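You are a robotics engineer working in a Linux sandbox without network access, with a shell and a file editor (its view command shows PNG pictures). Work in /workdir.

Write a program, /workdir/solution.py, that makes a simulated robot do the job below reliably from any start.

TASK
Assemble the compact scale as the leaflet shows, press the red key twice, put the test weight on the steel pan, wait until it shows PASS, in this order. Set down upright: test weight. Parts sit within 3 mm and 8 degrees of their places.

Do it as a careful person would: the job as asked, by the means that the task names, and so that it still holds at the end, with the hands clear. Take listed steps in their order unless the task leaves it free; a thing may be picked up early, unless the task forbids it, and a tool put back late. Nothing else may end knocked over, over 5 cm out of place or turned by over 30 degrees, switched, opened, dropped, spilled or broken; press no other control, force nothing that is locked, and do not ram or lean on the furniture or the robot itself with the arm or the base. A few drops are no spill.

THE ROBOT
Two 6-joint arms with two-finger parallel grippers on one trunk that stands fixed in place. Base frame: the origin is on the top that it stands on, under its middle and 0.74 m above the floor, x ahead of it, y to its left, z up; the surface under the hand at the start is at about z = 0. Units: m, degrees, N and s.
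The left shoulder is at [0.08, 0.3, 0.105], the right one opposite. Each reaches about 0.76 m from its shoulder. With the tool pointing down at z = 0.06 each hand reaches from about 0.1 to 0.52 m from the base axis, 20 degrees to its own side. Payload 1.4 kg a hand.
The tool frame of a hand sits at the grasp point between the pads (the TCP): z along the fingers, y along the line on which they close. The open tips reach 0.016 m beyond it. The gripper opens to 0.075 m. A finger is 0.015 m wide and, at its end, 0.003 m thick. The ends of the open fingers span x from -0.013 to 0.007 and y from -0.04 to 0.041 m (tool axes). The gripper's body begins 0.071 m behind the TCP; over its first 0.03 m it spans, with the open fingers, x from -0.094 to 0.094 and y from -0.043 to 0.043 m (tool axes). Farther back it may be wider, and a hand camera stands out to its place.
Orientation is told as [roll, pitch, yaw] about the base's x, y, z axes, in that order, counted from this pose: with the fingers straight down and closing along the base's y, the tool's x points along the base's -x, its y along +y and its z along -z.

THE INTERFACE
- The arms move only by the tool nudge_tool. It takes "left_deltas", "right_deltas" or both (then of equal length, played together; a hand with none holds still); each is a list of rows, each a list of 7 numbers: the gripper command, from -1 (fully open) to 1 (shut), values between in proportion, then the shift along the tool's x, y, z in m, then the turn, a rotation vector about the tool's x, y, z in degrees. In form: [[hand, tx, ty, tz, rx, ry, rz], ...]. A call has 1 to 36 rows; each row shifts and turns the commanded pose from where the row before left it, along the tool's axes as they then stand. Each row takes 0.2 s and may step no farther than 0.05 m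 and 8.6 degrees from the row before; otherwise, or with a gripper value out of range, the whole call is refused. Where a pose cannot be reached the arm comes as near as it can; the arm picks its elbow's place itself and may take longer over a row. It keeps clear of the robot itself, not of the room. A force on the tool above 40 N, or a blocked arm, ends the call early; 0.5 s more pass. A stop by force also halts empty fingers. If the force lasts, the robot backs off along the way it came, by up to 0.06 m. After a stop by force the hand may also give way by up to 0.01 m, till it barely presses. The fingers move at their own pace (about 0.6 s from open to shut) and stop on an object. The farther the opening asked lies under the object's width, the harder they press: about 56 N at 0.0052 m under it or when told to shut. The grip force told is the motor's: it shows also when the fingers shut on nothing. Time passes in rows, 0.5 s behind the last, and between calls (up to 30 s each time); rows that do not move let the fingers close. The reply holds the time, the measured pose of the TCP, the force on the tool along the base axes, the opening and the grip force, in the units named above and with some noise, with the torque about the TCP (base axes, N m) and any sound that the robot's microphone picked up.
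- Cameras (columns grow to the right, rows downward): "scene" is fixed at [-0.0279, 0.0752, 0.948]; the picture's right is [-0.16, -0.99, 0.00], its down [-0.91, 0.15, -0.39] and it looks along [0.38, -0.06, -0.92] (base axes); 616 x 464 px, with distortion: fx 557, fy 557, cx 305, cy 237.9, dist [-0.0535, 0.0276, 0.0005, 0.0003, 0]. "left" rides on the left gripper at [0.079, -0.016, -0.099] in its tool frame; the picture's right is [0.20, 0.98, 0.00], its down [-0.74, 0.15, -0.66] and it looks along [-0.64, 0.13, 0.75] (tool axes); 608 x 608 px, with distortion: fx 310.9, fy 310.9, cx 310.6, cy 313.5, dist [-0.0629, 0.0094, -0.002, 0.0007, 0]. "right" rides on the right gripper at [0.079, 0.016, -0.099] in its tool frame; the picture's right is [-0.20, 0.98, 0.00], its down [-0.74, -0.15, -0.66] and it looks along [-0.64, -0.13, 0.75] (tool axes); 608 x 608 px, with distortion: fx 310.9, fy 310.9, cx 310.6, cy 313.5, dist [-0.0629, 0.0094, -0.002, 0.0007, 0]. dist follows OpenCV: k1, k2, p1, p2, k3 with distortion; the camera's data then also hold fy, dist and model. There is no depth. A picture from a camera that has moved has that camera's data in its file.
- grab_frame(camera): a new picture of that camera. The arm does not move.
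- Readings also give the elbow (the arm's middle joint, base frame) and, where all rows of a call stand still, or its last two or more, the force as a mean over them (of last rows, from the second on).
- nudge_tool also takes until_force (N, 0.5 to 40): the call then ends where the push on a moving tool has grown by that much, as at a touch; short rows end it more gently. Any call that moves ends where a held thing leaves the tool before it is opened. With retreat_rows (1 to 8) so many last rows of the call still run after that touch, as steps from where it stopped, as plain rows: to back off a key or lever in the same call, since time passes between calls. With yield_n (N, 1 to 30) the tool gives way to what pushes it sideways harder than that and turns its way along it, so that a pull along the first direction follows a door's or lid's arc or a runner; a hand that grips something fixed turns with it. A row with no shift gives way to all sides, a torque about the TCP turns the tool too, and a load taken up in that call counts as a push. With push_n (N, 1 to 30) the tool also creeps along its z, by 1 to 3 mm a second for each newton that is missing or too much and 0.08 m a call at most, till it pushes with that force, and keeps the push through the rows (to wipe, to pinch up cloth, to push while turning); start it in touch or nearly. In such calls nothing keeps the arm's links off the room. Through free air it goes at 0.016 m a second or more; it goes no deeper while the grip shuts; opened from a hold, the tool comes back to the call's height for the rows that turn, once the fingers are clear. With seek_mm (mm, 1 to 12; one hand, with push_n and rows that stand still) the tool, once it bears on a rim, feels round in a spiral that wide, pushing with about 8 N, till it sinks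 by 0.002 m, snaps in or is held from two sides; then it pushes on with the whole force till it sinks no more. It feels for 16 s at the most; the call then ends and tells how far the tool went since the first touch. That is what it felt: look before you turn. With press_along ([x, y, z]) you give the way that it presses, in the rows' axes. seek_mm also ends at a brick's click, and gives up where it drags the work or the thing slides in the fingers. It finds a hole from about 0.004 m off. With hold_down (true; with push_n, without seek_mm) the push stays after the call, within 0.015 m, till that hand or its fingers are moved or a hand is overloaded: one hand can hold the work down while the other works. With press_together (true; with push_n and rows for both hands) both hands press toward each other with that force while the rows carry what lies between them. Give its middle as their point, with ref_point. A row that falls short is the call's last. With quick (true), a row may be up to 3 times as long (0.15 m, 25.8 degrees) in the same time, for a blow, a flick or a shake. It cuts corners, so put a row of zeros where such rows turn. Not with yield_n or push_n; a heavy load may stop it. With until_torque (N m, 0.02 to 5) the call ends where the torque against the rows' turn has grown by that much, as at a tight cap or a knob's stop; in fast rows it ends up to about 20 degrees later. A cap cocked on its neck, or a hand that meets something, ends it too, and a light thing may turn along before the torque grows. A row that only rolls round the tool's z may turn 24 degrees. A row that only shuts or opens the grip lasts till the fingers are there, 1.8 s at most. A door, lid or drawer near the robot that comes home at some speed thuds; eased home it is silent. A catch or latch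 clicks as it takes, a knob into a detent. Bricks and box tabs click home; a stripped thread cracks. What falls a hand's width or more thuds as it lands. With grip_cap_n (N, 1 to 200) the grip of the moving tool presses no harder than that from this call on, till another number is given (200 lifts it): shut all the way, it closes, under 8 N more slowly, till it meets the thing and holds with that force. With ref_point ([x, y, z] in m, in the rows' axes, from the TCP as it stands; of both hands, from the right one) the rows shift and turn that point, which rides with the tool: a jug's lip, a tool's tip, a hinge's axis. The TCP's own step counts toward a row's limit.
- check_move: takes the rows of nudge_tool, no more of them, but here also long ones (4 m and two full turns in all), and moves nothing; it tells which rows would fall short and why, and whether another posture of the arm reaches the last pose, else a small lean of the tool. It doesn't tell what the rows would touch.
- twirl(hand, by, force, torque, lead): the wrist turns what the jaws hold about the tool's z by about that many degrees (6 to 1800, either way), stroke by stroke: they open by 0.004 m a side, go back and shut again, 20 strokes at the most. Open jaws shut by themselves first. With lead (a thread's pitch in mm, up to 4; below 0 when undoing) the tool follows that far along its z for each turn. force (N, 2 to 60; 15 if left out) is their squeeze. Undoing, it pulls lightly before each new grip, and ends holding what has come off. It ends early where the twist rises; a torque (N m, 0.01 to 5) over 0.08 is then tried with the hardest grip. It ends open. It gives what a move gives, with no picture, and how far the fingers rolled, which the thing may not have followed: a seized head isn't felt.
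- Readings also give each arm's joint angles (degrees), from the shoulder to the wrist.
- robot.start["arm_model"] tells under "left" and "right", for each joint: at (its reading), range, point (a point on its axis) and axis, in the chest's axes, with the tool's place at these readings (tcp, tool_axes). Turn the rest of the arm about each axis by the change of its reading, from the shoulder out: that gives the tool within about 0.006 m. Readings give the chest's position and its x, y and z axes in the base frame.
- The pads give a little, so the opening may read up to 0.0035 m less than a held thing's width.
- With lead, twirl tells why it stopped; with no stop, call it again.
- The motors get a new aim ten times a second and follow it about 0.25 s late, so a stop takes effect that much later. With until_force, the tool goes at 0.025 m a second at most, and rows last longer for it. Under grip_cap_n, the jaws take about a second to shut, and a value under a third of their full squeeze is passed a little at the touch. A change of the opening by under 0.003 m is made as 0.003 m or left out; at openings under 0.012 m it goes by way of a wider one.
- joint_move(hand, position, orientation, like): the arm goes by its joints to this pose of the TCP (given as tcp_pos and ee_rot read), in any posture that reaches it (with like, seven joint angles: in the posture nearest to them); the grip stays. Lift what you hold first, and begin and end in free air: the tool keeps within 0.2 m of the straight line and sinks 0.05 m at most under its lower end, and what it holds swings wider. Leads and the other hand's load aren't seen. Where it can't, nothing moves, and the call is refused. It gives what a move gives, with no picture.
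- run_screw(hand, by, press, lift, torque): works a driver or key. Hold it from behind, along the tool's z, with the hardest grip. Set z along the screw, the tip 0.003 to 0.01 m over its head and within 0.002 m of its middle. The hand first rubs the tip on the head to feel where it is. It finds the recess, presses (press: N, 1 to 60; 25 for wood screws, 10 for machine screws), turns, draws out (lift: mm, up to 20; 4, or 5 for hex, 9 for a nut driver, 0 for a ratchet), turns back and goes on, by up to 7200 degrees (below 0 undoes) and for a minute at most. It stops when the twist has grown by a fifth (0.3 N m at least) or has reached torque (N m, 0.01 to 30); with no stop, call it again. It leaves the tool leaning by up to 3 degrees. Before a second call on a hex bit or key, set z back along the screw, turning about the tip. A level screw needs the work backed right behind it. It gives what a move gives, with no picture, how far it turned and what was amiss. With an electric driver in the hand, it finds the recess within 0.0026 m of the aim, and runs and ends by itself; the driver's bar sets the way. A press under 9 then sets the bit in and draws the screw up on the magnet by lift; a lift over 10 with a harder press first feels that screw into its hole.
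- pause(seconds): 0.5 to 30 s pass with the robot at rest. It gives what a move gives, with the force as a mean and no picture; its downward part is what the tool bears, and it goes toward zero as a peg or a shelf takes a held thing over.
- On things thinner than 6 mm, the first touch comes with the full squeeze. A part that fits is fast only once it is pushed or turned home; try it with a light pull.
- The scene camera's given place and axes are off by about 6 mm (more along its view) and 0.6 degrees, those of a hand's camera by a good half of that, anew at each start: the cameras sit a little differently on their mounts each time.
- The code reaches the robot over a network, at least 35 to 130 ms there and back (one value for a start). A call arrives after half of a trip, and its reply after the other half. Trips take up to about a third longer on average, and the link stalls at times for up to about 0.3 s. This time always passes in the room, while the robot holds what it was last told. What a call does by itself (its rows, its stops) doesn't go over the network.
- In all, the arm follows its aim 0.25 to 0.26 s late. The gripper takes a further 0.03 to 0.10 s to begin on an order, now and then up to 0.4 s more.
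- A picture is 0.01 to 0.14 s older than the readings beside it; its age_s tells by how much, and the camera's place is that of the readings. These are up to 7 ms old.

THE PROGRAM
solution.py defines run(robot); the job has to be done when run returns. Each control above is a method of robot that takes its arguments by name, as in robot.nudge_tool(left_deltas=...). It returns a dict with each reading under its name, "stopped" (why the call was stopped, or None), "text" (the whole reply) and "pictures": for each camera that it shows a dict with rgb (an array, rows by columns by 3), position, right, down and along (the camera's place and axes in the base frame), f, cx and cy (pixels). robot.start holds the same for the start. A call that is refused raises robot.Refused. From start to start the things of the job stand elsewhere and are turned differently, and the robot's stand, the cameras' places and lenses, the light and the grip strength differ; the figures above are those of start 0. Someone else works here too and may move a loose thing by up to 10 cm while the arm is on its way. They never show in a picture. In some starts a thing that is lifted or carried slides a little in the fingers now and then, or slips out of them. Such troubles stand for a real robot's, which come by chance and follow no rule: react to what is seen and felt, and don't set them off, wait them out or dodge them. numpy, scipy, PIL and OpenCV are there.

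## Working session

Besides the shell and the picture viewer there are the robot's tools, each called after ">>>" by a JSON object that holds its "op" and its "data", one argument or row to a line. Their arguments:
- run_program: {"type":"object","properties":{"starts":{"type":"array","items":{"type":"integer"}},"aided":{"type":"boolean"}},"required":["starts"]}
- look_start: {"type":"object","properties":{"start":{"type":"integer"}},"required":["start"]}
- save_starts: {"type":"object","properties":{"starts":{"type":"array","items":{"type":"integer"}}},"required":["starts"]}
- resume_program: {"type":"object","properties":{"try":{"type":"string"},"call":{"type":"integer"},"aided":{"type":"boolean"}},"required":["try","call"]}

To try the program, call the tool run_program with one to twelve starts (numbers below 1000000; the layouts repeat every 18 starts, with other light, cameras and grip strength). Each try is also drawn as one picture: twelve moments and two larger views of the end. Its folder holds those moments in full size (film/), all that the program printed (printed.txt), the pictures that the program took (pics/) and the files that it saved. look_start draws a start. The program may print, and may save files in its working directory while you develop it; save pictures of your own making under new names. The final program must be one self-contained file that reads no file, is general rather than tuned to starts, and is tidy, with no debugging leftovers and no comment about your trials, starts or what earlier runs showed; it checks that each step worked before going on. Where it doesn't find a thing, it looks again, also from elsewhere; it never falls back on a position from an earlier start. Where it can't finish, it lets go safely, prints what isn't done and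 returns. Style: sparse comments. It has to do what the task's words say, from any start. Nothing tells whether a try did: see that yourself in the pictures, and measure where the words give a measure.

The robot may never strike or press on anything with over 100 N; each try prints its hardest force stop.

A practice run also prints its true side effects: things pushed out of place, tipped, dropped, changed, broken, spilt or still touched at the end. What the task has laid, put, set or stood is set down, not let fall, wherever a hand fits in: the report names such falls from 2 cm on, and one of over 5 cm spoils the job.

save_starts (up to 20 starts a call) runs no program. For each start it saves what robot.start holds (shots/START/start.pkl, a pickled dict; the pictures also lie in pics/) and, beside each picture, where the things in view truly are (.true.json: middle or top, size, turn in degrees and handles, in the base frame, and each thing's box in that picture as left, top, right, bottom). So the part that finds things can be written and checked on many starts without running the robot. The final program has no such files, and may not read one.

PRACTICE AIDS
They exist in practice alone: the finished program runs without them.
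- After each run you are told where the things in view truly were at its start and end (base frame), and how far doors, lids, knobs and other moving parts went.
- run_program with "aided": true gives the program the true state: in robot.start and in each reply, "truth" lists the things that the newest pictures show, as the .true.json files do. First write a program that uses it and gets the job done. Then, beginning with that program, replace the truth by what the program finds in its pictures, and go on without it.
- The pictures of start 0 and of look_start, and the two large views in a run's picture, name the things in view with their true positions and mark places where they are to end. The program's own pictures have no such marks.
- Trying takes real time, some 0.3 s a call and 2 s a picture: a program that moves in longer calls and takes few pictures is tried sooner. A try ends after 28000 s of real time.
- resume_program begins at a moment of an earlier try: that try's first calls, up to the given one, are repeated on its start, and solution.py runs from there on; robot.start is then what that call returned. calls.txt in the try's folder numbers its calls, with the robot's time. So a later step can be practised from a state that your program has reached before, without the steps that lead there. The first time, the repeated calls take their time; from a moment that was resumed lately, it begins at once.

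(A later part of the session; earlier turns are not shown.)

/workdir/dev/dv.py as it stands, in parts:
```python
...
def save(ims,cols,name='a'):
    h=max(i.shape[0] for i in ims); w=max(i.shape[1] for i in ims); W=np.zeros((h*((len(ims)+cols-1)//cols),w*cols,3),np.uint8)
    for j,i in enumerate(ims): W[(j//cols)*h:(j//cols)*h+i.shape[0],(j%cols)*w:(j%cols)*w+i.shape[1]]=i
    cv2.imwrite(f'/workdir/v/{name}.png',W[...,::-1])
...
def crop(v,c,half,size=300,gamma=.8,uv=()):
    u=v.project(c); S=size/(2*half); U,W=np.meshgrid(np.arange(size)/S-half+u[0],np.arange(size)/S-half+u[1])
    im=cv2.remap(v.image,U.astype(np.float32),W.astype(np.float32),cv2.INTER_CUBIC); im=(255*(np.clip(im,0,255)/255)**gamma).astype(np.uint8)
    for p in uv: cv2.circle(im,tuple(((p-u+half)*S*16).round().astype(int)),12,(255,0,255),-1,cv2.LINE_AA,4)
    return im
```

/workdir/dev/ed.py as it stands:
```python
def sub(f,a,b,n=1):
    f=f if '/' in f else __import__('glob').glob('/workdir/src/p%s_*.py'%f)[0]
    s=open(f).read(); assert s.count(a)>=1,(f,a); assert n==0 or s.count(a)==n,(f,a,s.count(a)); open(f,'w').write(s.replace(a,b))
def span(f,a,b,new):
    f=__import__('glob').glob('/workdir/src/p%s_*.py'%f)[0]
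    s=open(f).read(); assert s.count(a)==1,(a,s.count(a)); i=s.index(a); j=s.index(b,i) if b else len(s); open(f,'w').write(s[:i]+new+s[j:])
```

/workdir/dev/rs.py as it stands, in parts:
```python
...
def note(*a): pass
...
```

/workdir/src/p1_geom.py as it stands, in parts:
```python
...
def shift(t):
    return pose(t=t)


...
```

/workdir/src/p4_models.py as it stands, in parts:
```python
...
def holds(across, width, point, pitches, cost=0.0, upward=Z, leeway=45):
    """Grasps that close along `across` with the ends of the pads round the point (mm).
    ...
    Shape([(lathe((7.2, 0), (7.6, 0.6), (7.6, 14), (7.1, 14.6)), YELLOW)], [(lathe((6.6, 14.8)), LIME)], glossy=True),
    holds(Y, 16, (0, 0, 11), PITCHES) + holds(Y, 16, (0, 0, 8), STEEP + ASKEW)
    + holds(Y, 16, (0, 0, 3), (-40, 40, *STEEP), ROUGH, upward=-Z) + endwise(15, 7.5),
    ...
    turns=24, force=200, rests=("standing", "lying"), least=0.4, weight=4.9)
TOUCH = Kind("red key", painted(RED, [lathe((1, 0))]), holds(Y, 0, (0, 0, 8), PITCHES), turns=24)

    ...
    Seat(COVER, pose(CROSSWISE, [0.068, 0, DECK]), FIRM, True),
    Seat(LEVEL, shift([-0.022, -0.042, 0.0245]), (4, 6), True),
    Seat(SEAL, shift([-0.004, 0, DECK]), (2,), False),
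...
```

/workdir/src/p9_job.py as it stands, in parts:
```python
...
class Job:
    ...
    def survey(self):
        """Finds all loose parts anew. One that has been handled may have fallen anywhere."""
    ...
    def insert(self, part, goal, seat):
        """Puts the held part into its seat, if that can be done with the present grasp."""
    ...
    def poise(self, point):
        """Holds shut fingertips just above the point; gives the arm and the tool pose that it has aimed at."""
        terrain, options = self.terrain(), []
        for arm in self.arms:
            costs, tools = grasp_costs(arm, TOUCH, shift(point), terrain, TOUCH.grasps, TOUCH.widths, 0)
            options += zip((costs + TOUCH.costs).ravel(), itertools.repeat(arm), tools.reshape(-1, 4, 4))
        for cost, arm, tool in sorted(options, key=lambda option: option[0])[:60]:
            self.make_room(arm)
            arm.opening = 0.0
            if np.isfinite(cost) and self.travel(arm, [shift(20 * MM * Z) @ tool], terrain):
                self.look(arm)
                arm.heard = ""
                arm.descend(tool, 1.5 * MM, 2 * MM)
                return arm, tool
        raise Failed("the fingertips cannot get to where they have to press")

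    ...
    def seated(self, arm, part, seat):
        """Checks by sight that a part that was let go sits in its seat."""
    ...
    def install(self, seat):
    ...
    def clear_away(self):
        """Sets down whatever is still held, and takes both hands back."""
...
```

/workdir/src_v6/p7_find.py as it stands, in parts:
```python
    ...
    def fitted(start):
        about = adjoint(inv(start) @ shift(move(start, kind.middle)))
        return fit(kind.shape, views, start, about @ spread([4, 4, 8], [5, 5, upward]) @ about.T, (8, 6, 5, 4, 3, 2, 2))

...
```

>>> {"op": "resume_program", "data": {
  "try": "041_start64",
  "call": 106,
  "aided": true
}}

```text
start 64: the program ran to its end; ended at 189 s after 17 calls; force stops 0; side effects: cs level is still touched; picture: runs/042_start64/film.png
truly, at the start (base frame, m): dust seal middle [0.227, 0.293, 0.011], turned 145.0 degrees; steel pan middle [0.454, -0.068, 0.014], turned -176.0 degrees; pan guard middle [0.445, -0.158, 0.018], turned -94.0 degrees; penlight battery middle [0.383, 0.3, 0.016], turned -84.0 degrees; penlight battery middle [0.25, 0.25, 0.016], turned 176.0 degrees; battery cover middle [0.47, 0.196, 0.018], turned -10.0 degrees; bubble level middle [0.239, 0.172, 0.017], turned -71.0 degrees; pan support middle [0.335, -0.13, 0.016], turned -83.0 degrees; red key middle [0.305, 0.018, 0.031], slid to -0.0 (shut 0.0, open 0.002); test weight middle [0.27, -0.2, 0.042], turned -25.0 degrees; steel pan top [0.454, -0.068, 0.019], turned -176.0 degrees; compact scale middle [0.368, 0.052, 0.03], turned -90.0 degrees; scale job board middle [0.368, 0.052, 0.012], turned -90.0 degrees; grey key middle [0.282, 0.018, 0.031], slid to -0.0 (shut 0.0, open 0.002); leaflet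 middle [0.622, 0.066, 0.133], turned -91.0 degrees
truly, at the end (base frame, m): steel pan middle [0.454, -0.068, 0.014], turned -176.0 degrees; pan guard middle [0.445, -0.158, 0.018], turned -94.0 degrees; penlight battery middle [0.383, 0.3, 0.016], turned -83.0 degrees; battery cover middle [0.47, 0.196, 0.018], turned -10.0 degrees; bubble level middle [0.346, 0.01, 0.031], turned -74.0 degrees; pan support middle [0.335, -0.13, 0.016], turned -83.0 degrees; red key middle [0.305, 0.018, 0.031], slid to -0.0 (shut 0.0, open 0.002); test weight middle [0.27, -0.2, 0.042], turned -25.0 degrees; steel pan top [0.454, -0.068, 0.019], turned -176.0 degrees; compact scale middle [0.368, 0.052, 0.03], turned -90.0 degrees; grey key middle [0.282, 0.018, 0.031], slid to -0.0 (shut 0.0, open 0.002); scale job board middle [0.368, 0.052, 0.012], turned -90.0 degrees; leaflet middle [0.622, 0.066, 0.133], turned -91.0 degrees
truly, parts that move: red key slides from 0 (shut) to 2 (open) mm: -0 at the start, -0 to -0 on the way, -0 at the end; grey key slides from 0 (shut) to 2 (open) mm: -0 at the start, -0 to -0 on the way, -0 at the end
'centre': [0.368, 0.052, 0.03], 'size': [0.114, 0.206, 0.041], 'yaw': -90.0, 'tilt': 0, 'foot_top_z': [0.009, 0.05]}
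25 -0.3, 0.0]
right_mean force: [-0.71, -0.12, -0.38]
right_moment: [0.01, -0.01, -0.03]
right_width: 0.0749
right_grasp_force: 0.1
right_joint angles: [0.1, 26.2, 0.0, 73.7, 81.8, 89.3, 0.6]
right_elbow: [0.1969, -0.2998, 0.342]
left joints allow a turn about the tool's z of: [10.0, -220.0]
chest position: [-0.0, -0.0002, 0.1051]
chest axes: [[1.0, 0.0, 0.0003], [0.0, 1.0, 0.0], [-0.0003, 0.0, 1.0]]
{'stopped': None, 'left_tcp_pos': [0.3499, 0.0201, 0.0524], 'left_ft_force': [-5.3, -0.3, 22.7], 'right_tcp_pos': [0.3973, -0.2973, 0.1202], 'right_ft_force': [-1.0, -0.3, 0.0]}
    right {'name': 'bubble level', 'centre': [0.346, 0.01, 0.031], 'size': [0.016, 0.016, 0.015], 'yaw': -74.0, 'tilt': 8, 'foot_top_z': [0.023, 0.04]}
    right {'name': 'compact scale', 'centre': [0.368, 0.052, 0.03], 'size': [0.114, 0.206, 0.041], 'yaw': -90.0, 'tilt': 0, 'foot_top_z': [0.009, 0.05]}
    left {'name': 'bubble level', 'centre': [0.346, 0.01, 0.031], 'size': [0.016, 0.016, 0.015], 'yaw': -74.0, 'tilt': 8, 'foot_top_z': [0.023, 0.04]}
    left {'name': 'compact scale', 'centre': [0.368, 0.052, 0.03], 'size': [0.114, 0.206, 0.041], 'yaw': -90.0, 'tilt': 0, 'foot_top_z': [0.009, 0.05]}
30 -0.8, -0.5, -0.5]
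right_mean force: [-0.77, 0.2, -0.14]
right_moment: [0.0, 0.0, 0.0]
right_width: 0.0749
right_grasp_force: 0.1
right_joint angles: [0.1, 26.2, 0.0, 73.6, 81.8, 89.3, 0.6]
right_elbow: [0.1969, -0.2998, 0.342]
left joints allow a turn about the tool's z of: [10.0, -220.0]
chest position: [-0.0, -0.0002, 0.1051]
chest axes: [[1.0, 0.0, 0.0003], [0.0, 1.0, 0.0], [-0.0003, 0.0, 1.0]]
{'stopped': None, 'left_tcp_pos': [0.3489, 0.0218, 0.0473], 'left_ft_force': [-8.4, -1.2, 27.5], 'right_tcp_pos': [0.3973, -0.2973, 0.1202], 'right_ft_force': [-0.8, -0.5, -0.5]}
    right {'name': 'bubble level', 'centre': [0.346, 0.009, 0.031], 'size': [0.016, 0.016, 0.015], 'yaw': -74.0, 'tilt': 7, 'foot_top_z': [0.023, 0.04]}
    right {'name': 'compact scale', 'centre': [0.368, 0.052, 0.03], 'size': [0.114, 0.206, 0.041], 'yaw': -90.0, 'tilt': 0, 'foot_top_z': [0.009, 0.05]}
    left {'name': 'bubble level', 'centre': [0.346, 0.009, 0.031], 'size': [0.016, 0.016, 0.015], 'yaw': -74.0, 'tilt': 7, 'foot_top_z': [0.023, 0.04]}
    left {'name': 'compact scale', 'centre': [0.368, 0.052, 0.03], 'size': [0.114, 0.206, 0.041], 'yaw': -90.0, 'tilt': 0, 'foot_top_z': [0.009, 0.05]}
```

```bash
cd /workdir && grep -v "^right_\|^chest\|^left joints" runs/042_start64/printed.txt | grep -v "    right\|compact" | cut -c1-220; ls runs/042_start64/pics | tail -30
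```

```text
left
{'stopped': None, 'left_tcp_pos': [0.3493, 0.0194, 0.0552], 'left_ft_force': [-0.9, 1.5, 4.1], 'right_tcp_pos': [0.3972, -0.2972, 0.1202], 'right_ft_force': [-0.8, 0.6, 0.3]}
    left {'name': 'bubble level', 'centre': [0.345, 0.01, 0.032], 'size': [0.016, 0.016, 0.015], 'yaw': -74.0, 'tilt': 7, 'foot_top_z': [0.023, 0.04]}
8 , 0.2, 0.1]
{'stopped': None, 'left_tcp_pos': [0.3499, 0.0199, 0.0545], 'left_ft_force': [0.1, -1.5, 10.2], 'right_tcp_pos': [0.3972, -0.2972, 0.1202], 'right_ft_force': [-1.0, 0.2, 0.1]}
    left {'name': 'bubble level', 'centre': [0.346, 0.01, 0.031], 'size': [0.016, 0.016, 0.015], 'yaw': -74.0, 'tilt': 7, 'foot_top_z': [0.023, 0.04]}
14 8, 0.0, -0.5]
{'stopped': None, 'left_tcp_pos': [0.3504, 0.0199, 0.0538], 'left_ft_force': [-0.3, -2.6, 13.7], 'right_tcp_pos': [0.3973, -0.2972, 0.1202], 'right_ft_force': [-0.8, 0.0, -0.5]}
    left {'name': 'bubble level', 'centre': [0.346, 0.01, 0.031], 'size': [0.016, 0.016, 0.015], 'yaw': -74.0, 'tilt': 7, 'foot_top_z': [0.023, 0.04]}
20 , 0.7, -0.9]
{'stopped': None, 'left_tcp_pos': [0.3499, 0.0201, 0.0531], 'left_ft_force': [-3.2, -1.0, 16.6], 'right_tcp_pos': [0.3973, -0.2972, 0.1202], 'right_ft_force': [0.1, 0.7, -0.9]}
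    left {'name': 'bubble level', 'centre': [0.346, 0.01, 0.031], 'size': [0.016, 0.016, 0.015], 'yaw': -74.0, 'tilt': 8, 'foot_top_z': [0.023, 0.04]}
25 -0.3, 0.0]
{'stopped': None, 'left_tcp_pos': [0.3499, 0.0201, 0.0524], 'left_ft_force': [-5.3, -0.3, 22.7], 'right_tcp_pos': [0.3973, -0.2973, 0.1202], 'right_ft_force': [-1.0, -0.3, 0.0]}
    left {'name': 'bubble level', 'centre': [0.346, 0.01, 0.031], 'size': [0.016, 0.016, 0.015], 'yaw': -74.0, 'tilt': 8, 'foot_top_z': [0.023, 0.04]}
30 -0.8, -0.5, -0.5]
{'stopped': None, 'left_tcp_pos': [0.3489, 0.0218, 0.0473], 'left_ft_force': [-8.4, -1.2, 27.5], 'right_tcp_pos': [0.3973, -0.2973, 0.1202], 'right_ft_force': [-0.8, -0.5, -0.5]}
    left {'name': 'bubble level', 'centre': [0.346, 0.009, 0.031], 'size': [0.016, 0.016, 0.015], 'yaw': -74.0, 'tilt': 7, 'foot_top_z': [0.023, 0.04]}
127_right.json
127_right.png
128_left.json
128_left.png
131_right.json
131_right.png
132_left.json
132_left.png
134_right.json
134_right.png
135_left.json
135_left.png
137_right.json
137_right.png
138_left.json
138_left.png
140_right.json
140_right.png
141_left.json
141_left.png
144_right.json
144_right.png
145_left.json
145_left.png
```

```bash
cd /workdir && python3 -c "
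from PIL import Image
ims=[Image.open('runs/042_start64/pics/%s_left.png'%n).crop((230,230,430,430)).resize((600,600),Image.LANCZOS) for n in ('128','141','145')]
W=Image.new('RGB',(1800,600))
for i,m in enumerate(ims): W.paste(m,(600*i,0))
W.save('v/a.png')"
```

```text
(no output)
```

View /workdir/v/a.png

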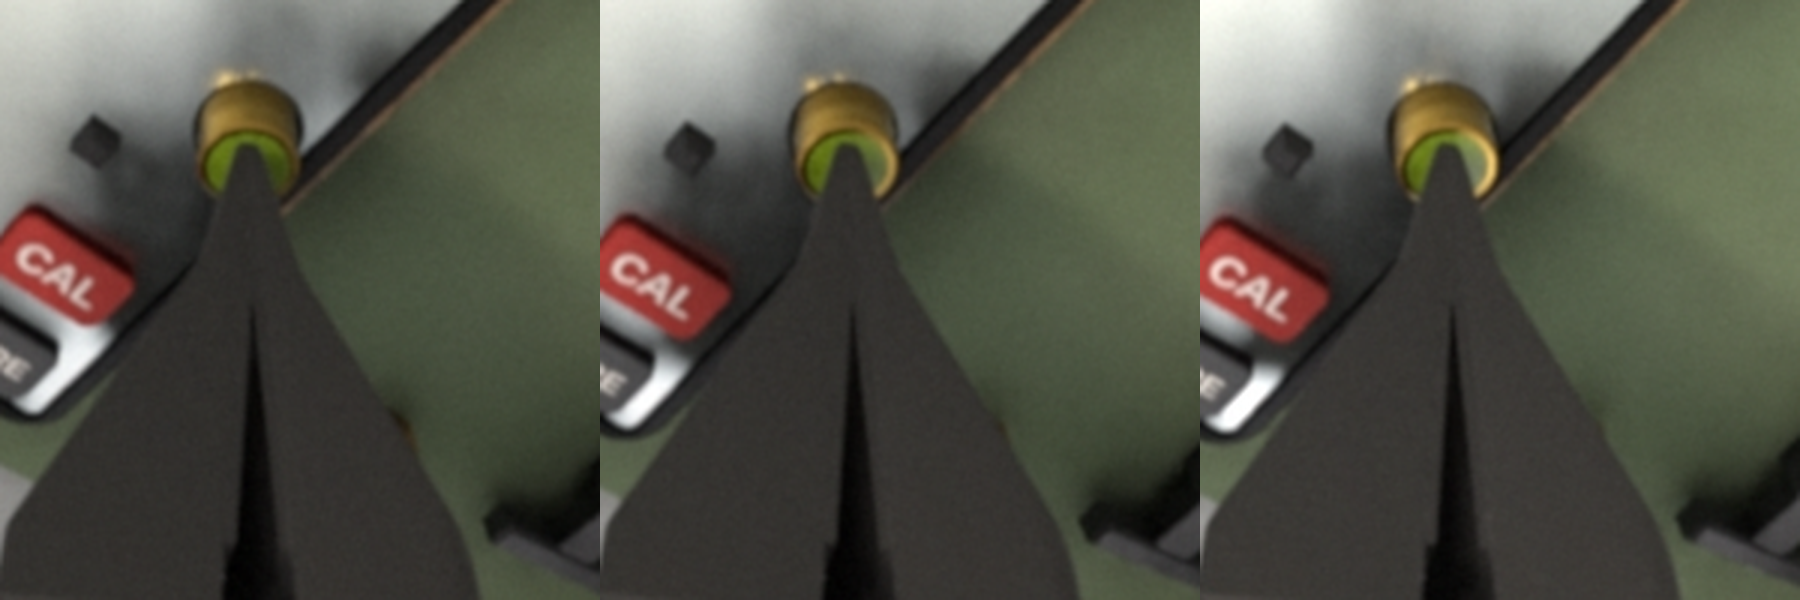

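```bash
cd /workdir && cat > solution.py <<'E'
def run(robot):
    r = robot.start
    print([k for k in r if not k.startswith(('left','right','chest'))], r.get('heard'))
    f = robot.grab_frame(camera='right')
    print([k for k in f], [t for t in f['truth'] if 'level' in t['name']])
    for i in range(3):
        r = robot.pause(seconds=0.5)
        print(r.get('heard'), r['right_ft_force'])
        f = robot.grab_frame(camera='right')
        print([k for k in f], [t for t in f['truth'] if 'level' in t['name']])
E
grep -c snap runs/039*/log.txt; grep -h "push 27\|push 21" runs/03[89]*/log.txt | grep -v snap | cut -c1-150 | head -20
```

```text
runs/039_start55/log.txt:4
runs/039_start57/log.txt:5
runs/039_start62/log.txt:4
runs/039_start63/log.txt:4
runs/039_start64/log.txt:4
runs/039_start65/log.txt:4
runs/039_start66/log.txt:4
runs/039_start67/log.txt:4
runs/039_start68/log.txt:8
runs/039_start69/log.txt:4
runs/039_start70/log.txt:4
runs/039_start71/log.txt:4
c155 v41 push 21 [-0.7 0.3 -3.2] [1.8 0.6 -0.2] [-2.7 1.5 19.9] 
```

>>> {"op": "resume_program", "data": {
  "try": "033_start50",
  "call": 222,
  "aided": true
}}

```text
start 50: the program ran to its end; ended at 383 s after 7 calls; force stops 0; side effects: cs base is still touched; cs level is still touched; picture: runs/043_start50/film.png
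truly, at the start (base frame, m): dust seal middle [0.335, 0.021, 0.014], turned 56.0 degrees; steel pan middle [0.47, 0.027, 0.014], turned 6.0 degrees; pan guard middle [0.456, -0.336, 0.018], turned -10.0 degrees; penlight battery middle [0.308, -0.195, 0.016], turned 37.0 degrees; penlight battery middle [0.279, 0.16, 0.016], turned 110.0 degrees; battery cover middle [0.474, 0.133, 0.018], turned -112.0 degrees; bubble level middle [0.262, -0.206, 0.017], turned 88.0 degrees; pan support middle [0.322, -0.273, 0.016], turned -154.0 degrees; red key middle [0.305, -0.132, 0.031], slid to -0.0 (shut 0.0, open 0.002); test weight middle [0.239, -0.291, 0.042], turned -99.0 degrees; steel pan top [0.47, 0.027, 0.019], turned 6.0 degrees; compact scale middle [0.368, -0.098, 0.03], turned -90.0 degrees; grey key middle [0.282, -0.132, 0.031], slid to -0.0 (shut 0.0, open 0.002); scale job board middle [0.368, -0.098, 0.012], turned -90.0 degrees; leaflet middle [0.628, -0.098, 0.133], turned -90.0 degrees; duster middle [0.618, 0.602, 0.021], its own corners [[0.557, 0.575, 0.001], [0.523, 0.651, 0.004], [0.632, 0.551, 0.042], [0.673, 0.518, 0.001]], 21% lying open
truly, at the end (base frame, m): dust seal middle [0.335, 0.021, 0.014], turned 56.0 degrees; steel pan middle [0.47, 0.027, 0.014], turned 6.0 degrees; pan guard middle [0.456, -0.336, 0.018], turned -10.0 degrees; battery cover middle [0.436, -0.098, 0.038], turned 90.0 degrees; bubble level middle [0.346, -0.14, 0.031], turned 102.0 degrees; pan support middle [0.322, -0.273, 0.016], turned -154.0 degrees; red key middle [0.305, -0.132, 0.031], slid to -0.0 (shut 0.0, open 0.002); test weight middle [0.239, -0.291, 0.042], turned -99.0 degrees; steel pan top [0.47, 0.027, 0.019], turned 6.0 degrees; compact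 scale middle [0.368, -0.098, 0.03], turned -90.0 degrees; scale job board middle [0.368, -0.098, 0.012], turned -90.0 degrees; grey key middle [0.282, -0.131, 0.031], slid to -0.0 (shut 0.0, open 0.002); leaflet middle [0.628, -0.098, 0.133], turned -90.0 degrees; duster middle [0.618, 0.602, 0.021], its own corners [[0.557, 0.575, 0.001], [0.523, 0.651, 0.004], [0.632, 0.551, 0.042], [0.673, 0.518, 0.001]], 21% lying open
truly, parts that move: red key slides from 0 (shut) to 2 (open) mm: -0 at the start, -0 to -0 on the way, -0 at the end; grey key slides from 0 (shut) to 2 (open) mm: -0 at the start, -0 to -0 on the way, -0 at the end
['stopped', 'text', 't', 'truth', 'pictures', 'arm_model'] None
['stopped', 'text', 'taken', 'truth', 'pictures'] [{'name': 'bubble level', 'centre': [0.346, -0.14, 0.031], 'size': [0.016, 0.016, 0.015], 'yaw': 102.0, 'tilt': 1, 'foot_top_z': [0.023, 0.038]}]
None [1.1, 0.0, 7.7]
['stopped', 'text', 'taken', 'truth', 'pictures'] [{'name': 'bubble level', 'centre': [0.346, -0.14, 0.031], 'size': [0.016, 0.016, 0.015], 'yaw': 102.0, 'tilt': 1, 'foot_top_z': [0.023, 0.038]}]
None [0.4, -0.6, 7.2]
['stopped', 'text', 'taken', 'truth', 'pictures'] [{'name': 'bubble level', 'centre': [0.346, -0.14, 0.031], 'size': [0.016, 0.016, 0.015], 'yaw': 102.0, 'tilt': 1, 'foot_top_z': [0.023, 0.038]}]
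None [1.3, 0.7, 8.3]
['stopped', 'text', 'taken', 'truth', 'pictures'] [{'name': 'bubble level', 'centre': [0.346, -0.14, 0.031], 'size': [0.016, 0.016, 0.015], 'yaw': 102.0, 'tilt': 1, 'foot_top_z': [0.023, 0.038]}]
```

```bash
cd /workdir && cp -r src src_v7 && cat src/p8_plan.py && python3 - <<'E'
import sys; sys.path.insert(0,'dev')
from ed import *
sub('4','holds(Y, 16, (0, 0, 11), PITCHES) + holds(Y, 16, (0, 0, 8), STEEP + ASKEW)','holds(Y, 16, (0, 0, 12.5), PITCHES) + holds(Y, 16, (0, 0, 8), STEEP + ASKEW)')
sub('4','Seat(LEVEL, shift([-0.022, -0.042, 0.0245]), (4, 6), True)','Seat(LEVEL, shift([-0.022, -0.042, 0.0237]), FIRM, True)')
sub('4','holds(Y, 0, (0, 0, 8), PITCHES), turns=24)','holds(Y, 5, (0, 0, 8), [0]), turns=24)')
sub('9','            arm.opening = 0.0\n','            arm.opening = TOUCH.widths[0]\n')
E
cat > dev/e_level.py <<'E'
# ---- level only, fine force steps
_FIRM = FIRM = (4, 6, 8, 10, 12, 14, 16, 19, 23, 27)
def _run(robot):
    job = _STATE["job"] = Job(robot)
    job.survey()
    mode = int(robot.start["pictures"]["scene"]["rgb"].sum()) % 2
    note("MODE", mode)
    seat = ASSEMBLY[3]._replace(pushes=FIRM if mode else (3,))
    job.install(seat)
    job.seated(job.arms[0], job.fitted[0], ASSEMBLY[3])
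    job.clear_away()
E
python3 build.py dev/e_level.py
```

```text
# ---------------------------------------------------------------- planning

Move = namedtuple("Move", "cost arm tool width spare place staged")
REACHING, LEAVING = 14 * MM, 6 * MM


def grasp_costs(arm, kind, M, terrain, grasps, widths, spare, steepest=66):
    """Costs and tool poses of the grasps on a part at pose M, with one row for each of the part's twins."""
    tools = M @ kind.twins[:, None] @ grasps
    tilt = np.arccos(np.clip(-tools[..., 2, 2], -1, 1)) / DEG
    cost = np.where(tilt < steepest, (tilt / 35) ** 2 + 8 * tools[..., 2, 1] ** 2, np.inf)
    cost += strain(arm, tools) + strain(arm, shift(35 * MM * Z) @ tools)
    for width in np.unique(widths):
        chosen = np.isfinite(cost) & (widths == width)
        cost[chosen] += terrain.risk(tools[chosen], skin(min(width + spare, arm.OPEN), arm.side))
    return cost, tools


def free_spots(kind, terrain, count=6):
    """Level places near the scale with room for the part and a hand."""
    grid = GRID[::3, ::3].reshape(-1, 2)
    grid = grid[(np.abs(grid[:, 1]) < 0.3) & (grid[:, 0] > -0.12)]
    room = np.maximum(*[cv2.distanceTransform(np.uint8(np.abs(terrain.heights - level) < MM), cv2.DIST_L2, 5)
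                        for level in (0, BOARD)])[terrain.cells(grid)] * MM
    room -= norm(kind.corners - kind.middle).max()
    merits, spots = np.where(room > 6 * MM, np.minimum(room, 0.025) - 0.06 * norm(grid), -np.inf), []
    while len(spots) < count and np.isfinite(merits.max()):
        spots.append(grid[merits.argmax()])
        merits[norm(grid - spots[-1]) < 0.08] = -np.inf
    return [np.r_[spot, floor(spot)] for spot in spots]


def stages(kind, M, terrain):
    """Pairs of a pose in which the part may be let go for a new grip, and the pose in which it comes to rest."""
    spots = free_spots(kind, terrain)
    for rest in kind.rests if M[2, 2] < 0.7 else kind.rests[:1]:
        flat, leans = attitudes(kind, rest, 30)[0], [0 * Y]
        if rest == "standing" and M[2, 2] < 0.9 and not kind.weight:
            leans += [Y] if kind.round else [X, Y]
        for lean, spot in itertools.product(leans, spots):
            for yaw in range(0, 360 if lean.any() or rest == "lying" else 1 if kind.round else 180, 30):
                resting = pose(rot(Z * yaw * DEG), spot) @ flat
                leaning = resting @ turn(lean * 22 * DEG)
                yield shift(Z * (spot[2] - move(leaning, kind.corners)[:, 2].min())) @ leaning, resting


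def plan(arms, kind, M, seat, terrain):
    """Yields moves, best first, that take a part to its seat or to a place from where it can be."""
    def costs(at, spare, steepest=66):
        found = [grasp_costs(arm, kind, at, terrain, kind.grasps, kind.widths, spare, steepest) for arm in arms]
        return np.array([cost for cost, _ in found]), found[0][1]

    def moves(onward, places, staged):
        onward = np.where(onward <= np.sort(onward, 1)[:, 1:2], onward, np.inf)
        total = picking[:, :, None] + kind.costs + onward[:, None]
        return [Move(total[a, t, end, g], arms[a], picks[t, g], kind.widths[g], spares[a, t, g], places[end, g], staged)
                for a, t, end, g in np.argwhere(np.isfinite(total))]

    (roomy, picks), (tight, _) = costs(M, REACHING), costs(M, LEAVING)
    picking, spares = np.minimum(roomy, tight + 4), np.where(roomy < tight + 4, REACHING, LEAVING)
    # Finishing is the cost, for each arm and grasp, of all that follows the pick.
    finishing, places = costs(seat, LEAVING, 42)
    finishing[..., kind.costs >= ROUGH] = np.inf
    options, finishing = sorted(moves(finishing, places, False), key=lambda option: option.cost), finishing.min(1)
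    while options and options[0].cost < 5:
        yield options.pop(0)
    for leaning, resting in stages(kind, M, terrain):
        rest = (costs(resting, REACHING)[0].min(1) + kind.costs + finishing).min() + 2
        if np.isfinite(rest):
            placing, places = costs(leaning, REACHING)
            placing += 1.5 * (not np.allclose(leaning, resting))
            options += moves(placing + rest, places, True)
            finishing = np.minimum(finishing, placing.min(1) + rest)
    yield from sorted(options, key=lambda option: option.cost)
1912 lines
```

>>> {"op": "run_program", "data": {
  "starts": [59,62,64,65,68,69,66,67],
  "aided": true
}}

```text
start 59: the program ran to its end; ended at 437 s after 217 calls; force stops 0; side effects: none; picture: runs/044_start59/film.png
truly, at the start (base frame, m): dust seal middle [0.174, 0.154, 0.01], turned -118.0 degrees; steel pan middle [0.42, -0.124, 0.014], turned 51.0 degrees; pan guard middle [0.424, -0.235, 0.018], turned 162.0 degrees; penlight battery middle [0.246, 0.311, 0.007], turned -48.0 degrees; penlight battery middle [0.251, 0.208, 0.016], turned 55.0 degrees; battery cover middle [0.351, 0.277, 0.015], turned -29.0 degrees; bubble level middle [0.164, -0.082, 0.008], turned -88.0 degrees; pan support middle [0.31, -0.196, 0.016], turned 5.0 degrees; red key middle [0.255, -0.032, 0.031], slid to -0.0 (shut 0.0, open 0.002); test weight middle [0.223, -0.145, 0.042], turned -74.0 degrees; steel pan top [0.42, -0.124, 0.019], turned 51.0 degrees; compact scale middle [0.318, 0.002, 0.03], turned -90.0 degrees; leaflet middle [0.581, 0.071, 0.133], turned -91.0 degrees; scale job board middle [0.318, 0.002, 0.012], turned -90.0 degrees; grey key middle [0.232, -0.032, 0.031], slid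 to -0.0 (shut 0.0, open 0.002)
truly, at the end (base frame, m): dust seal middle [0.174, 0.154, 0.01], turned -118.0 degrees; steel pan middle [0.42, -0.124, 0.014], turned 51.0 degrees; pan guard middle [0.424, -0.235, 0.018], turned 162.0 degrees; penlight battery middle [0.246, 0.311, 0.007], turned -48.0 degrees; penlight battery middle [0.251, 0.208, 0.016], turned 55.0 degrees; battery cover middle [0.351, 0.278, 0.015], turned -29.0 degrees; bubble level middle [0.296, -0.04, 0.031], turned 93.0 degrees; pan support middle [0.31, -0.196, 0.016], turned 6.0 degrees; red key middle [0.255, -0.032, 0.031], slid to -0.0 (shut 0.0, open 0.002); test weight middle [0.225, -0.152, 0.042], turned -73.0 degrees; steel pan top [0.42, -0.124, 0.019], turned 51.0 degrees; compact scale middle [0.318, 0.002, 0.03], turned -90.0 degrees; leaflet middle [0.581, 0.071, 0.133], turned -91.0 degrees; scale job board middle [0.318, 0.002, 0.012], turned -90.0 degrees; grey key middle [0.232, -0.032, 0.031], slid to -0.0 (shut 0.0, open 0.002)
truly, parts that move: red key slides from 0 (shut) to 2 (open) mm: -0 at the start, -0 to -0 on the way, -0 at the end; grey key slides from 0 (shut) to 2 (open) mm: -0 at the start, -0 to -0 on the way, -0 at the end
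Looking again: the bubble level is not where it was.
calls 217 views 59 t 437.1 real 771

start 62: the program ran to its end; ended at 180 s after 110 calls; force stops 0; side effects: none; picture: runs/044_start62/film.png
truly, at the start (base frame, m): dust seal middle [0.18, 0.014, 0.012], turned 70.0 degrees; steel pan middle [0.363, -0.123, 0.014], turned -90.0 degrees; pan guard middle [0.37, -0.25, 0.018], turned 164.0 degrees; penlight battery middle [0.175, 0.308, 0.007], turned 34.0 degrees; penlight battery middle [0.227, 0.184, 0.016], turned -122.0 degrees; battery cover middle [0.351, 0.116, 0.018], turned 101.0 degrees; bubble level middle [0.294, 0.198, 0.017], turned 150.0 degrees; pan support middle [0.253, -0.123, 0.019], turned -90.0 degrees; red key middle [0.255, -0.032, 0.031], slid to -0.0 (shut 0.0, open 0.002); test weight middle [0.211, -0.193, 0.042], turned -23.0 degrees; steel pan top [0.363, -0.123, 0.019], turned -90.0 degrees; compact scale middle [0.318, 0.002, 0.03], turned -90.0 degrees; leaflet middle [0.578, 0.053, 0.133], turned -89.0 degrees; scale job board middle [0.318, 0.002, 0.012], turned -90.0 degrees; grey key middle [0.232, -0.032, 0.031], slid to -0.0 (shut 0.0, open 0.002); duster middle [0.568, 0.702, 0.021], its own corners [[0.507, 0.675, 0.001], [0.473, 0.751, 0.004], [0.582, 0.651, 0.042], [0.623, 0.618, 0.001]], 21% lying open
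truly, at the end (base frame, m): dust seal middle [0.18, 0.014, 0.012], turned 70.0 degrees; steel pan middle [0.363, -0.123, 0.014], turned -90.0 degrees; pan guard middle [0.37, -0.25, 0.018], turned 164.0 degrees; penlight battery middle [0.175, 0.308, 0.007], turned 34.0 degrees; penlight battery middle [0.227, 0.184, 0.016], turned -122.0 degrees; battery cover middle [0.351, 0.116, 0.018], turned 101.0 degrees; bubble level middle [0.296, -0.04, 0.031], turned 165.0 degrees; pan support middle [0.253, -0.123, 0.019], turned -90.0 degrees; red key middle [0.255, -0.032, 0.031], slid to -0.0 (shut 0.0, open 0.002); test weight middle [0.211, -0.193, 0.042], turned -23.0 degrees; steel pan top [0.363, -0.123, 0.019], turned -90.0 degrees; compact scale middle [0.318, 0.002, 0.03], turned -90.0 degrees; leaflet middle [0.578, 0.053, 0.133], turned -89.0 degrees; scale job board middle [0.318, 0.002, 0.012], turned -90.0 degrees; grey key middle [0.232, -0.032, 0.031], slid to -0.0 (shut 0.0, open 0.002)
truly, parts that move: red key slides from 0 (shut) to 2 (open) mm: -0 at the start, -0 to -0 on the way, -0 at the end; grey key slides from 0 (shut) to 2 (open) mm: -0 at the start, -0 to -0 on the way, -0 at the end
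calls 110 views 29 t 180.3 real 384

start 64: the program ran to its end; ended at 212 s after 124 calls; force stops 0; side effects: none; picture: runs/044_start64/film.png
truly, at the start (base frame, m): dust seal middle [0.227, 0.293, 0.011], turned 145.0 degrees; steel pan middle [0.454, -0.068, 0.014], turned -176.0 degrees; pan guard middle [0.445, -0.158, 0.018], turned -94.0 degrees; penlight battery middle [0.383, 0.3, 0.016], turned -84.0 degrees; penlight battery middle [0.25, 0.25, 0.016], turned 176.0 degrees; battery cover middle [0.47, 0.196, 0.018], turned -10.0 degrees; bubble level middle [0.239, 0.172, 0.017], turned -71.0 degrees; pan support middle [0.335, -0.13, 0.016], turned -83.0 degrees; red key middle [0.305, 0.018, 0.031], slid to -0.0 (shut 0.0, open 0.002); test weight middle [0.27, -0.2, 0.042], turned -25.0 degrees; steel pan top [0.454, -0.068, 0.019], turned -176.0 degrees; compact scale middle [0.368, 0.052, 0.03], turned -90.0 degrees; scale job board middle [0.368, 0.052, 0.012], turned -90.0 degrees; grey key middle [0.282, 0.018, 0.031], slid to -0.0 (shut 0.0, open 0.002); leaflet middle [0.622, 0.066, 0.133], turned -91.0 degrees
truly, at the end (base frame, m): dust seal middle [0.227, 0.293, 0.011], turned 145.0 degrees; steel pan middle [0.454, -0.068, 0.014], turned -176.0 degrees; pan guard middle [0.445, -0.158, 0.018], turned -94.0 degrees; penlight battery middle [0.383, 0.3, 0.016], turned -84.0 degrees; penlight battery middle [0.25, 0.25, 0.016], turned 176.0 degrees; battery cover middle [0.47, 0.196, 0.018], turned -10.0 degrees; bubble level middle [0.346, 0.01, 0.031], turned -177.0 degrees; pan support middle [0.335, -0.13, 0.016], turned -83.0 degrees; red key middle [0.305, 0.018, 0.031], slid to -0.0 (shut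 0.0, open 0.002); test weight middle [0.27, -0.2, 0.042], turned -25.0 degrees; steel pan top [0.454, -0.068, 0.019], turned -176.0 degrees; compact scale middle [0.368, 0.052, 0.03], turned -90.0 degrees; scale job board middle [0.368, 0.052, 0.012], turned -90.0 degrees; grey key middle [0.282, 0.018, 0.031], slid to -0.0 (shut 0.0, open 0.002); leaflet middle [0.622, 0.066, 0.133], turned -91.0 degrees
truly, parts that move: red key slides from 0 (shut) to 2 (open) mm: -0 at the start, -0 to -0 on the way, -0 at the end; grey key slides from 0 (shut) to 2 (open) mm: -0 at the start, -0 to -0 on the way, -0 at the end
calls 124 views 33 t 212.2 real 432

start 65: the program ran to its end; ended at 221 s after 124 calls; force stops 0; side effects: none; picture: runs/044_start65/film.png
truly, at the start (base frame, m): dust seal middle [0.242, 0.105, 0.014], turned 110.0 degrees; steel pan middle [0.449, -0.16, 0.014], turned -78.0 degrees; pan guard middle [0.38, -0.317, 0.016], turned 77.0 degrees; penlight battery middle [0.2, -0.091, 0.007], turned -99.0 degrees; penlight battery middle [0.31, 0.205, 0.016], turned 18.0 degrees; battery cover middle [0.478, 0.081, 0.018], turned -173.0 degrees; bubble level middle [0.38, 0.06, 0.017], turned -55.0 degrees; pan support middle [0.376, 0.159, 0.016], turned -172.0 degrees; red key middle [0.305, -0.082, 0.031], slid to -0.0 (shut 0.0, open 0.002); test weight middle [0.263, -0.301, 0.042], turned 76.0 degrees; steel pan top [0.449, -0.16, 0.019], turned -78.0 degrees; compact scale middle [0.368, -0.048, 0.03], turned -90.0 degrees; grey key middle [0.282, -0.082, 0.031], slid to -0.0 (shut 0.0, open 0.002); scale job board middle [0.368, -0.048, 0.012], turned -90.0 degrees; leaflet middle [0.628, -0.048,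 0.133], turned -90.0 degrees; duster middle [0.618, 0.652, 0.021], its own corners [[0.557, 0.625, 0.001], [0.523, 0.701, 0.004], [0.632, 0.601, 0.042], [0.673, 0.568, 0.001]], 21% lying open
truly, at the end (base frame, m): dust seal middle [0.242, 0.105, 0.014], turned 110.0 degrees; steel pan middle [0.449, -0.16, 0.014], turned -78.0 degrees; pan guard middle [0.38, -0.317, 0.016], turned 77.0 degrees; penlight battery middle [0.2, -0.091, 0.007], turned -99.0 degrees; penlight battery middle [0.31, 0.205, 0.016], turned 18.0 degrees; battery cover middle [0.478, 0.081, 0.018], turned -173.0 degrees; bubble level middle [0.346, -0.09, 0.031], turned -114.0 degrees; pan support middle [0.376, 0.159, 0.016], turned -172.0 degrees; red key middle [0.305, -0.082, 0.031], slid to -0.0 (shut 0.0, open 0.002); test weight middle [0.263, -0.301, 0.042], turned 76.0 degrees; steel pan top [0.449, -0.16, 0.019], turned -78.0 degrees; compact scale middle [0.368, -0.048, 0.03], turned -90.0 degrees; grey key middle [0.282, -0.082, 0.031], slid to -0.0 (shut 0.0, open 0.002); scale job board middle [0.368, -0.048, 0.012], turned -90.0 degrees; leaflet middle [0.628, -0.048, 0.133], turned -90.0 degrees; duster middle [0.618, 0.652, 0.021], its own corners [[0.557, 0.625, 0.001], [0.523, 0.701, 0.004], [0.632, 0.601, 0.042], [0.673, 0.568, 0.001]], 21% lying open
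truly, parts that move: red key slides from 0 (shut) to 2 (open) mm: -0 at the start, -0 to -0 on the way, -0 at the end; grey key slides from 0 (shut) to 2 (open) mm: -0 at the start, -0 to -0 on the way, -0 at the end
calls 124 views 33 t 220.9 real 413

start 68: the program ran to its end; ended at 205 s after 122 calls; force stops 0; side effects: none; picture: runs/044_start68/film.png
truly, at the start (base frame, m): dust seal middle [0.335, 0.021, 0.014], turned 56.0 degrees; steel pan middle [0.47, 0.027, 0.014], turned 6.0 degrees; pan guard middle [0.456, -0.336, 0.018], turned -10.0 degrees; penlight battery middle [0.308, -0.195, 0.016], turned 37.0 degrees; penlight battery middle [0.279, 0.16, 0.016], turned 110.0 degrees; battery cover middle [0.474, 0.133, 0.018], turned -112.0 degrees; bubble level middle [0.262, -0.206, 0.017], turned 88.0 degrees; pan support middle [0.322, -0.273, 0.016], turned -154.0 degrees; red key middle [0.305, -0.132, 0.031], slid to -0.0 (shut 0.0, open 0.002); test weight middle [0.239, -0.291, 0.042], turned -99.0 degrees; steel pan top [0.47, 0.027, 0.019], turned 6.0 degrees; compact scale middle [0.368, -0.098, 0.03], turned -90.0 degrees; grey key middle [0.282, -0.132, 0.031], slid to -0.0 (shut 0.0, open 0.002); scale job board middle [0.368, -0.098, 0.012], turned -90.0 degrees; leaflet middle [0.628, -0.098, 0.133], turned -90.0 degrees; duster middle [0.618, 0.602, 0.021], its own corners [[0.557, 0.575, 0.001], [0.523, 0.651, 0.004], [0.632, 0.551, 0.042], [0.673, 0.518, 0.001]], 21% lying open
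truly, at the end (base frame, m): dust seal middle [0.335, 0.021, 0.014], turned 56.0 degrees; steel pan middle [0.47, 0.027, 0.014], turned 6.0 degrees; pan guard middle [0.456, -0.336, 0.018], turned -10.0 degrees; penlight battery middle [0.308, -0.195, 0.016], turned 37.0 degrees; penlight battery middle [0.279, 0.16, 0.016], turned 110.0 degrees; battery cover middle [0.474, 0.133, 0.018], turned -112.0 degrees; bubble level middle [0.346, -0.14, 0.031], turned 58.0 degrees; pan support middle [0.322, -0.273, 0.016], turned -154.0 degrees; red key middle [0.305, -0.132, 0.031], slid to -0.0 (shut 0.0, open 0.002); test weight middle [0.239, -0.291, 0.042], turned -99.0 degrees; steel pan top [0.47, 0.027, 0.019], turned 6.0 degrees; compact scale middle [0.368, -0.098, 0.03], turned -90.0 degrees; grey key middle [0.282, -0.132, 0.031], slid to -0.0 (shut 0.0, open 0.002); scale job board middle [0.368, -0.098, 0.012], turned -90.0 degrees; leaflet middle [0.628, -0.098, 0.133], turned -90.0 degrees; duster middle [0.618, 0.602, 0.021], its own corners [[0.557, 0.575, 0.001], [0.523, 0.651, 0.004], [0.632, 0.551, 0.042], [0.673, 0.518, 0.001]], 21% lying open
truly, parts that move: red key slides from 0 (shut) to 2 (open) mm: -0 at the start, -0 to -0 on the way, -0 at the end; grey key slides from 0 (shut) to 2 (open) mm: -0 at the start, -0 to -0 on the way, -0 at the end
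calls 122 views 33 t 204.8 real 409

start 69: the program ran to its end; ended at 193 s after 111 calls; force stops 0; side effects: none; picture: runs/044_start69/film.png
truly, at the start (base frame, m): dust seal middle [0.238, 0.201, 0.014], turned -127.0 degrees; steel pan middle [0.389, -0.15, 0.014], turned 87.0 degrees; pan guard middle [0.415, -0.318, 0.016], turned -88.0 degrees; penlight battery middle [0.234, -0.046, 0.016], turned 69.0 degrees; penlight battery middle [0.236, 0.077, 0.016], turned 162.0 degrees; battery cover middle [0.445, 0.143, 0.018], turned -22.0 degrees; bubble level middle [0.361, 0.069, 0.017], turned -163.0 degrees; pan support middle [0.221, -0.263, 0.009], turned 179.0 degrees; red key middle [0.305, -0.082, 0.031], slid to -0.0 (shut 0.0, open 0.002); test weight middle [0.321, -0.222, 0.042], turned -50.0 degrees; steel pan top [0.389, -0.15, 0.019], turned 87.0 degrees; compact scale middle [0.368, -0.048, 0.03], turned -90.0 degrees; grey key middle [0.282, -0.082, 0.031], slid to -0.0 (shut 0.0, open 0.002); scale job board middle [0.368, -0.048, 0.012], turned -90.0 degrees; leaflet middle [0.618, -0.087, 0.133], turned -90.0 degrees; duster middle [0.618, 0.652, 0.021], its own corners [[0.557, 0.625, 0.001], [0.523, 0.701, 0.004], [0.632, 0.601, 0.042], [0.673, 0.568, 0.001]], 21% lying open
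truly, at the end (base frame, m): dust seal middle [0.238, 0.201, 0.014], turned -127.0 degrees; steel pan middle [0.389, -0.15, 0.014], turned 87.0 degrees; pan guard middle [0.415, -0.318, 0.016], turned -88.0 degrees; penlight battery middle [0.234, -0.046, 0.016], turned 69.0 degrees; penlight battery middle [0.236, 0.077, 0.016], turned 162.0 degrees; battery cover middle [0.445, 0.143, 0.018], turned -22.0 degrees; bubble level middle [0.346, -0.09, 0.031], turned 122.0 degrees; pan support middle [0.221, -0.263, 0.009], turned 179.0 degrees; red key middle [0.305, -0.082, 0.031], slid to -0.0 (shut 0.0, open 0.002); test weight middle [0.321, -0.222, 0.042], turned -50.0 degrees; steel pan top [0.389, -0.15, 0.019], turned 87.0 degrees; compact scale middle [0.368, -0.048, 0.03], turned -90.0 degrees; grey key middle [0.282, -0.082, 0.031], slid to -0.0 (shut 0.0, open 0.002); scale job board middle [0.368, -0.048, 0.012], turned -90.0 degrees; leaflet middle [0.618, -0.087, 0.133], turned -90.0 degrees; duster middle [0.618, 0.652, 0.021], its own corners [[0.557, 0.625, 0.001], [0.523, 0.701, 0.004], [0.632, 0.601, 0.042], [0.673, 0.568, 0.001]], 21% lying open
truly, parts that move: red key slides from 0 (shut) to 2 (open) mm: -0 at the start, -0 to -0 on the way, -0 at the end; grey key slides from 0 (shut) to 2 (open) mm: -0 at the start, -0 to -0 on the way, -0 at the end
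calls 111 views 29 t 193.3 real 411

start 66: the program ran to its end; ended at 199 s after 126 calls; force stops 0; side effects: none; picture: runs/044_start66/film.png
truly, at the start (base frame, m): dust seal middle [0.18, 0.233, 0.013], turned -91.0 degrees; steel pan middle [0.406, -0.139, 0.014], turned 151.0 degrees; pan guard middle [0.415, -0.259, 0.017], turned 120.0 degrees; penlight battery middle [0.175, 0.015, 0.014], turned 160.0 degrees; penlight battery middle [0.185, 0.091, 0.016], turned -159.0 degrees; battery cover middle [0.422, 0.124, 0.018], turned -4.0 degrees; bubble level middle [0.279, 0.179, 0.017], turned 178.0 degrees; pan support middle [0.186, -0.106, 0.016], turned -59.0 degrees; red key middle [0.255, -0.032, 0.031], slid to -0.0 (shut 0.0, open 0.002); test weight middle [0.281, -0.186, 0.042], turned 34.0 degrees; steel pan top [0.406, -0.139, 0.019], turned 151.0 degrees; compact scale middle [0.318, 0.002, 0.03], turned -90.0 degrees; leaflet middle [0.573, 0.04, 0.133], turned -91.0 degrees; scale job board middle [0.318, 0.002, 0.012], turned -90.0 degrees; grey key middle [0.232, -0.032, 0.031], slid to -0.0 (shut 0.0, open 0.002); duster middle [0.568, 0.702, 0.021], its own corners [[0.507, 0.675, 0.001], [0.473, 0.751, 0.004], [0.582, 0.651, 0.042], [0.623, 0.618, 0.001]], 21% lying open
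truly, at the end (base frame, m): dust seal middle [0.18, 0.233, 0.013], turned -91.0 degrees; steel pan middle [0.406, -0.139, 0.014], turned 151.0 degrees; pan guard middle [0.415, -0.26, 0.017], turned 120.0 degrees; penlight battery middle [0.175, 0.015, 0.014], turned 160.0 degrees; penlight battery middle [0.185, 0.091, 0.016], turned -159.0 degrees; battery cover middle [0.422, 0.124, 0.018], turned -3.0 degrees; bubble level middle [0.296, -0.04, 0.031], turned 162.0 degrees; pan support middle [0.186, -0.106, 0.016], turned -59.0 degrees; red key middle [0.255, -0.032, 0.031], slid to -0.0 (shut 0.0, open 0.002); test weight middle [0.281, -0.186, 0.042], turned 34.0 degrees; steel pan top [0.406, -0.139, 0.019], turned 151.0 degrees; compact scale middle [0.318, 0.002, 0.03], turned -90.0 degrees; leaflet middle [0.573, 0.04, 0.133], turned -91.0 degrees; scale job board middle [0.318, 0.002, 0.012], turned -90.0 degrees; grey key middle [0.232, -0.032, 0.031], slid to -0.0 (shut 0.0, open 0.002); duster middle [0.568, 0.702, 0.021], its own corners [[0.507, 0.675, 0.001], [0.473, 0.751, 0.004], [0.582, 0.651, 0.042], [0.623, 0.618, 0.001]], 21% lying open
truly, parts that move: red key slides from 0 (shut) to 2 (open) mm: -0 at the start, -0 to -0 on the way, -0 at the end; grey key slides from 0 (shut) to 2 (open) mm: -0 at the start, -0 to -0 on the way, -0 at the end
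calls 126 views 33 t 199.2 real 385

start 67: the program ran to its end; ended at 189 s after 104 calls; force stops 0; side effects: none; picture: runs/044_start67/film.png
truly, at the start (base frame, m): dust seal middle [0.18, 0.134, 0.012], turned 101.0 degrees; steel pan middle [0.37, -0.081, 0.014], turned 77.0 degrees; pan guard middle [0.392, -0.186, 0.018], turned 64.0 degrees; penlight battery middle [0.204, 0.293, 0.016], turned -67.0 degrees; penlight battery middle [0.278, 0.182, 0.016], turned -90.0 degrees; battery cover middle [0.404, 0.225, 0.018], turned -36.0 degrees; bubble level middle [0.32, 0.161, 0.017], turned -29.0 degrees; pan support middle [0.276, -0.101, 0.016], turned 88.0 degrees; red key middle [0.255, 0.018, 0.031], slid to -0.0 (shut 0.0, open 0.002); test weight middle [0.238, -0.165, 0.042], turned -123.0 degrees; steel pan top [0.37, -0.081, 0.019], turned 77.0 degrees; compact scale middle [0.318, 0.052, 0.03], turned -90.0 degrees; leaflet middle [0.584, 0.089, 0.133], turned -91.0 degrees; scale job board middle [0.318, 0.052, 0.012], turned -90.0 degrees; grey key middle [0.232, 0.018, 0.031], slid to -0.0 (shut 0.0, open 0.002)
truly, at the end (base frame, m): dust seal middle [0.18, 0.134, 0.012], turned 101.0 degrees; steel pan middle [0.37, -0.081, 0.014], turned 77.0 degrees; pan guard middle [0.392, -0.186, 0.018], turned 64.0 degrees; penlight battery middle [0.204, 0.293, 0.016], turned -67.0 degrees; penlight battery middle [0.278, 0.182, 0.016], turned -90.0 degrees; battery cover middle [0.404, 0.225, 0.018], turned -36.0 degrees; bubble level middle [0.296, 0.01, 0.031], turned -42.0 degrees; pan support middle [0.276, -0.101, 0.016], turned 88.0 degrees; red key middle [0.255, 0.018, 0.031], slid to -0.0 (shut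 0.0, open 0.002); test weight middle [0.238, -0.165, 0.042], turned -123.0 degrees; steel pan top [0.37, -0.081, 0.019], turned 77.0 degrees; compact scale middle [0.318, 0.052, 0.03], turned -90.0 degrees; leaflet middle [0.584, 0.089, 0.133], turned -91.0 degrees; scale job board middle [0.318, 0.052, 0.012], turned -90.0 degrees; grey key middle [0.232, 0.018, 0.031], slid to -0.0 (shut 0.0, open 0.002)
truly, parts that move: red key slides from 0 (shut) to 2 (open) mm: -0 at the start, -0 to -0 on the way, -0 at the end; grey key slides from 0 (shut) to 2 (open) mm: -0 at the start, -0 to -0 on the way, -0 at the end
calls 104 views 29 t 188.5 real 382
```

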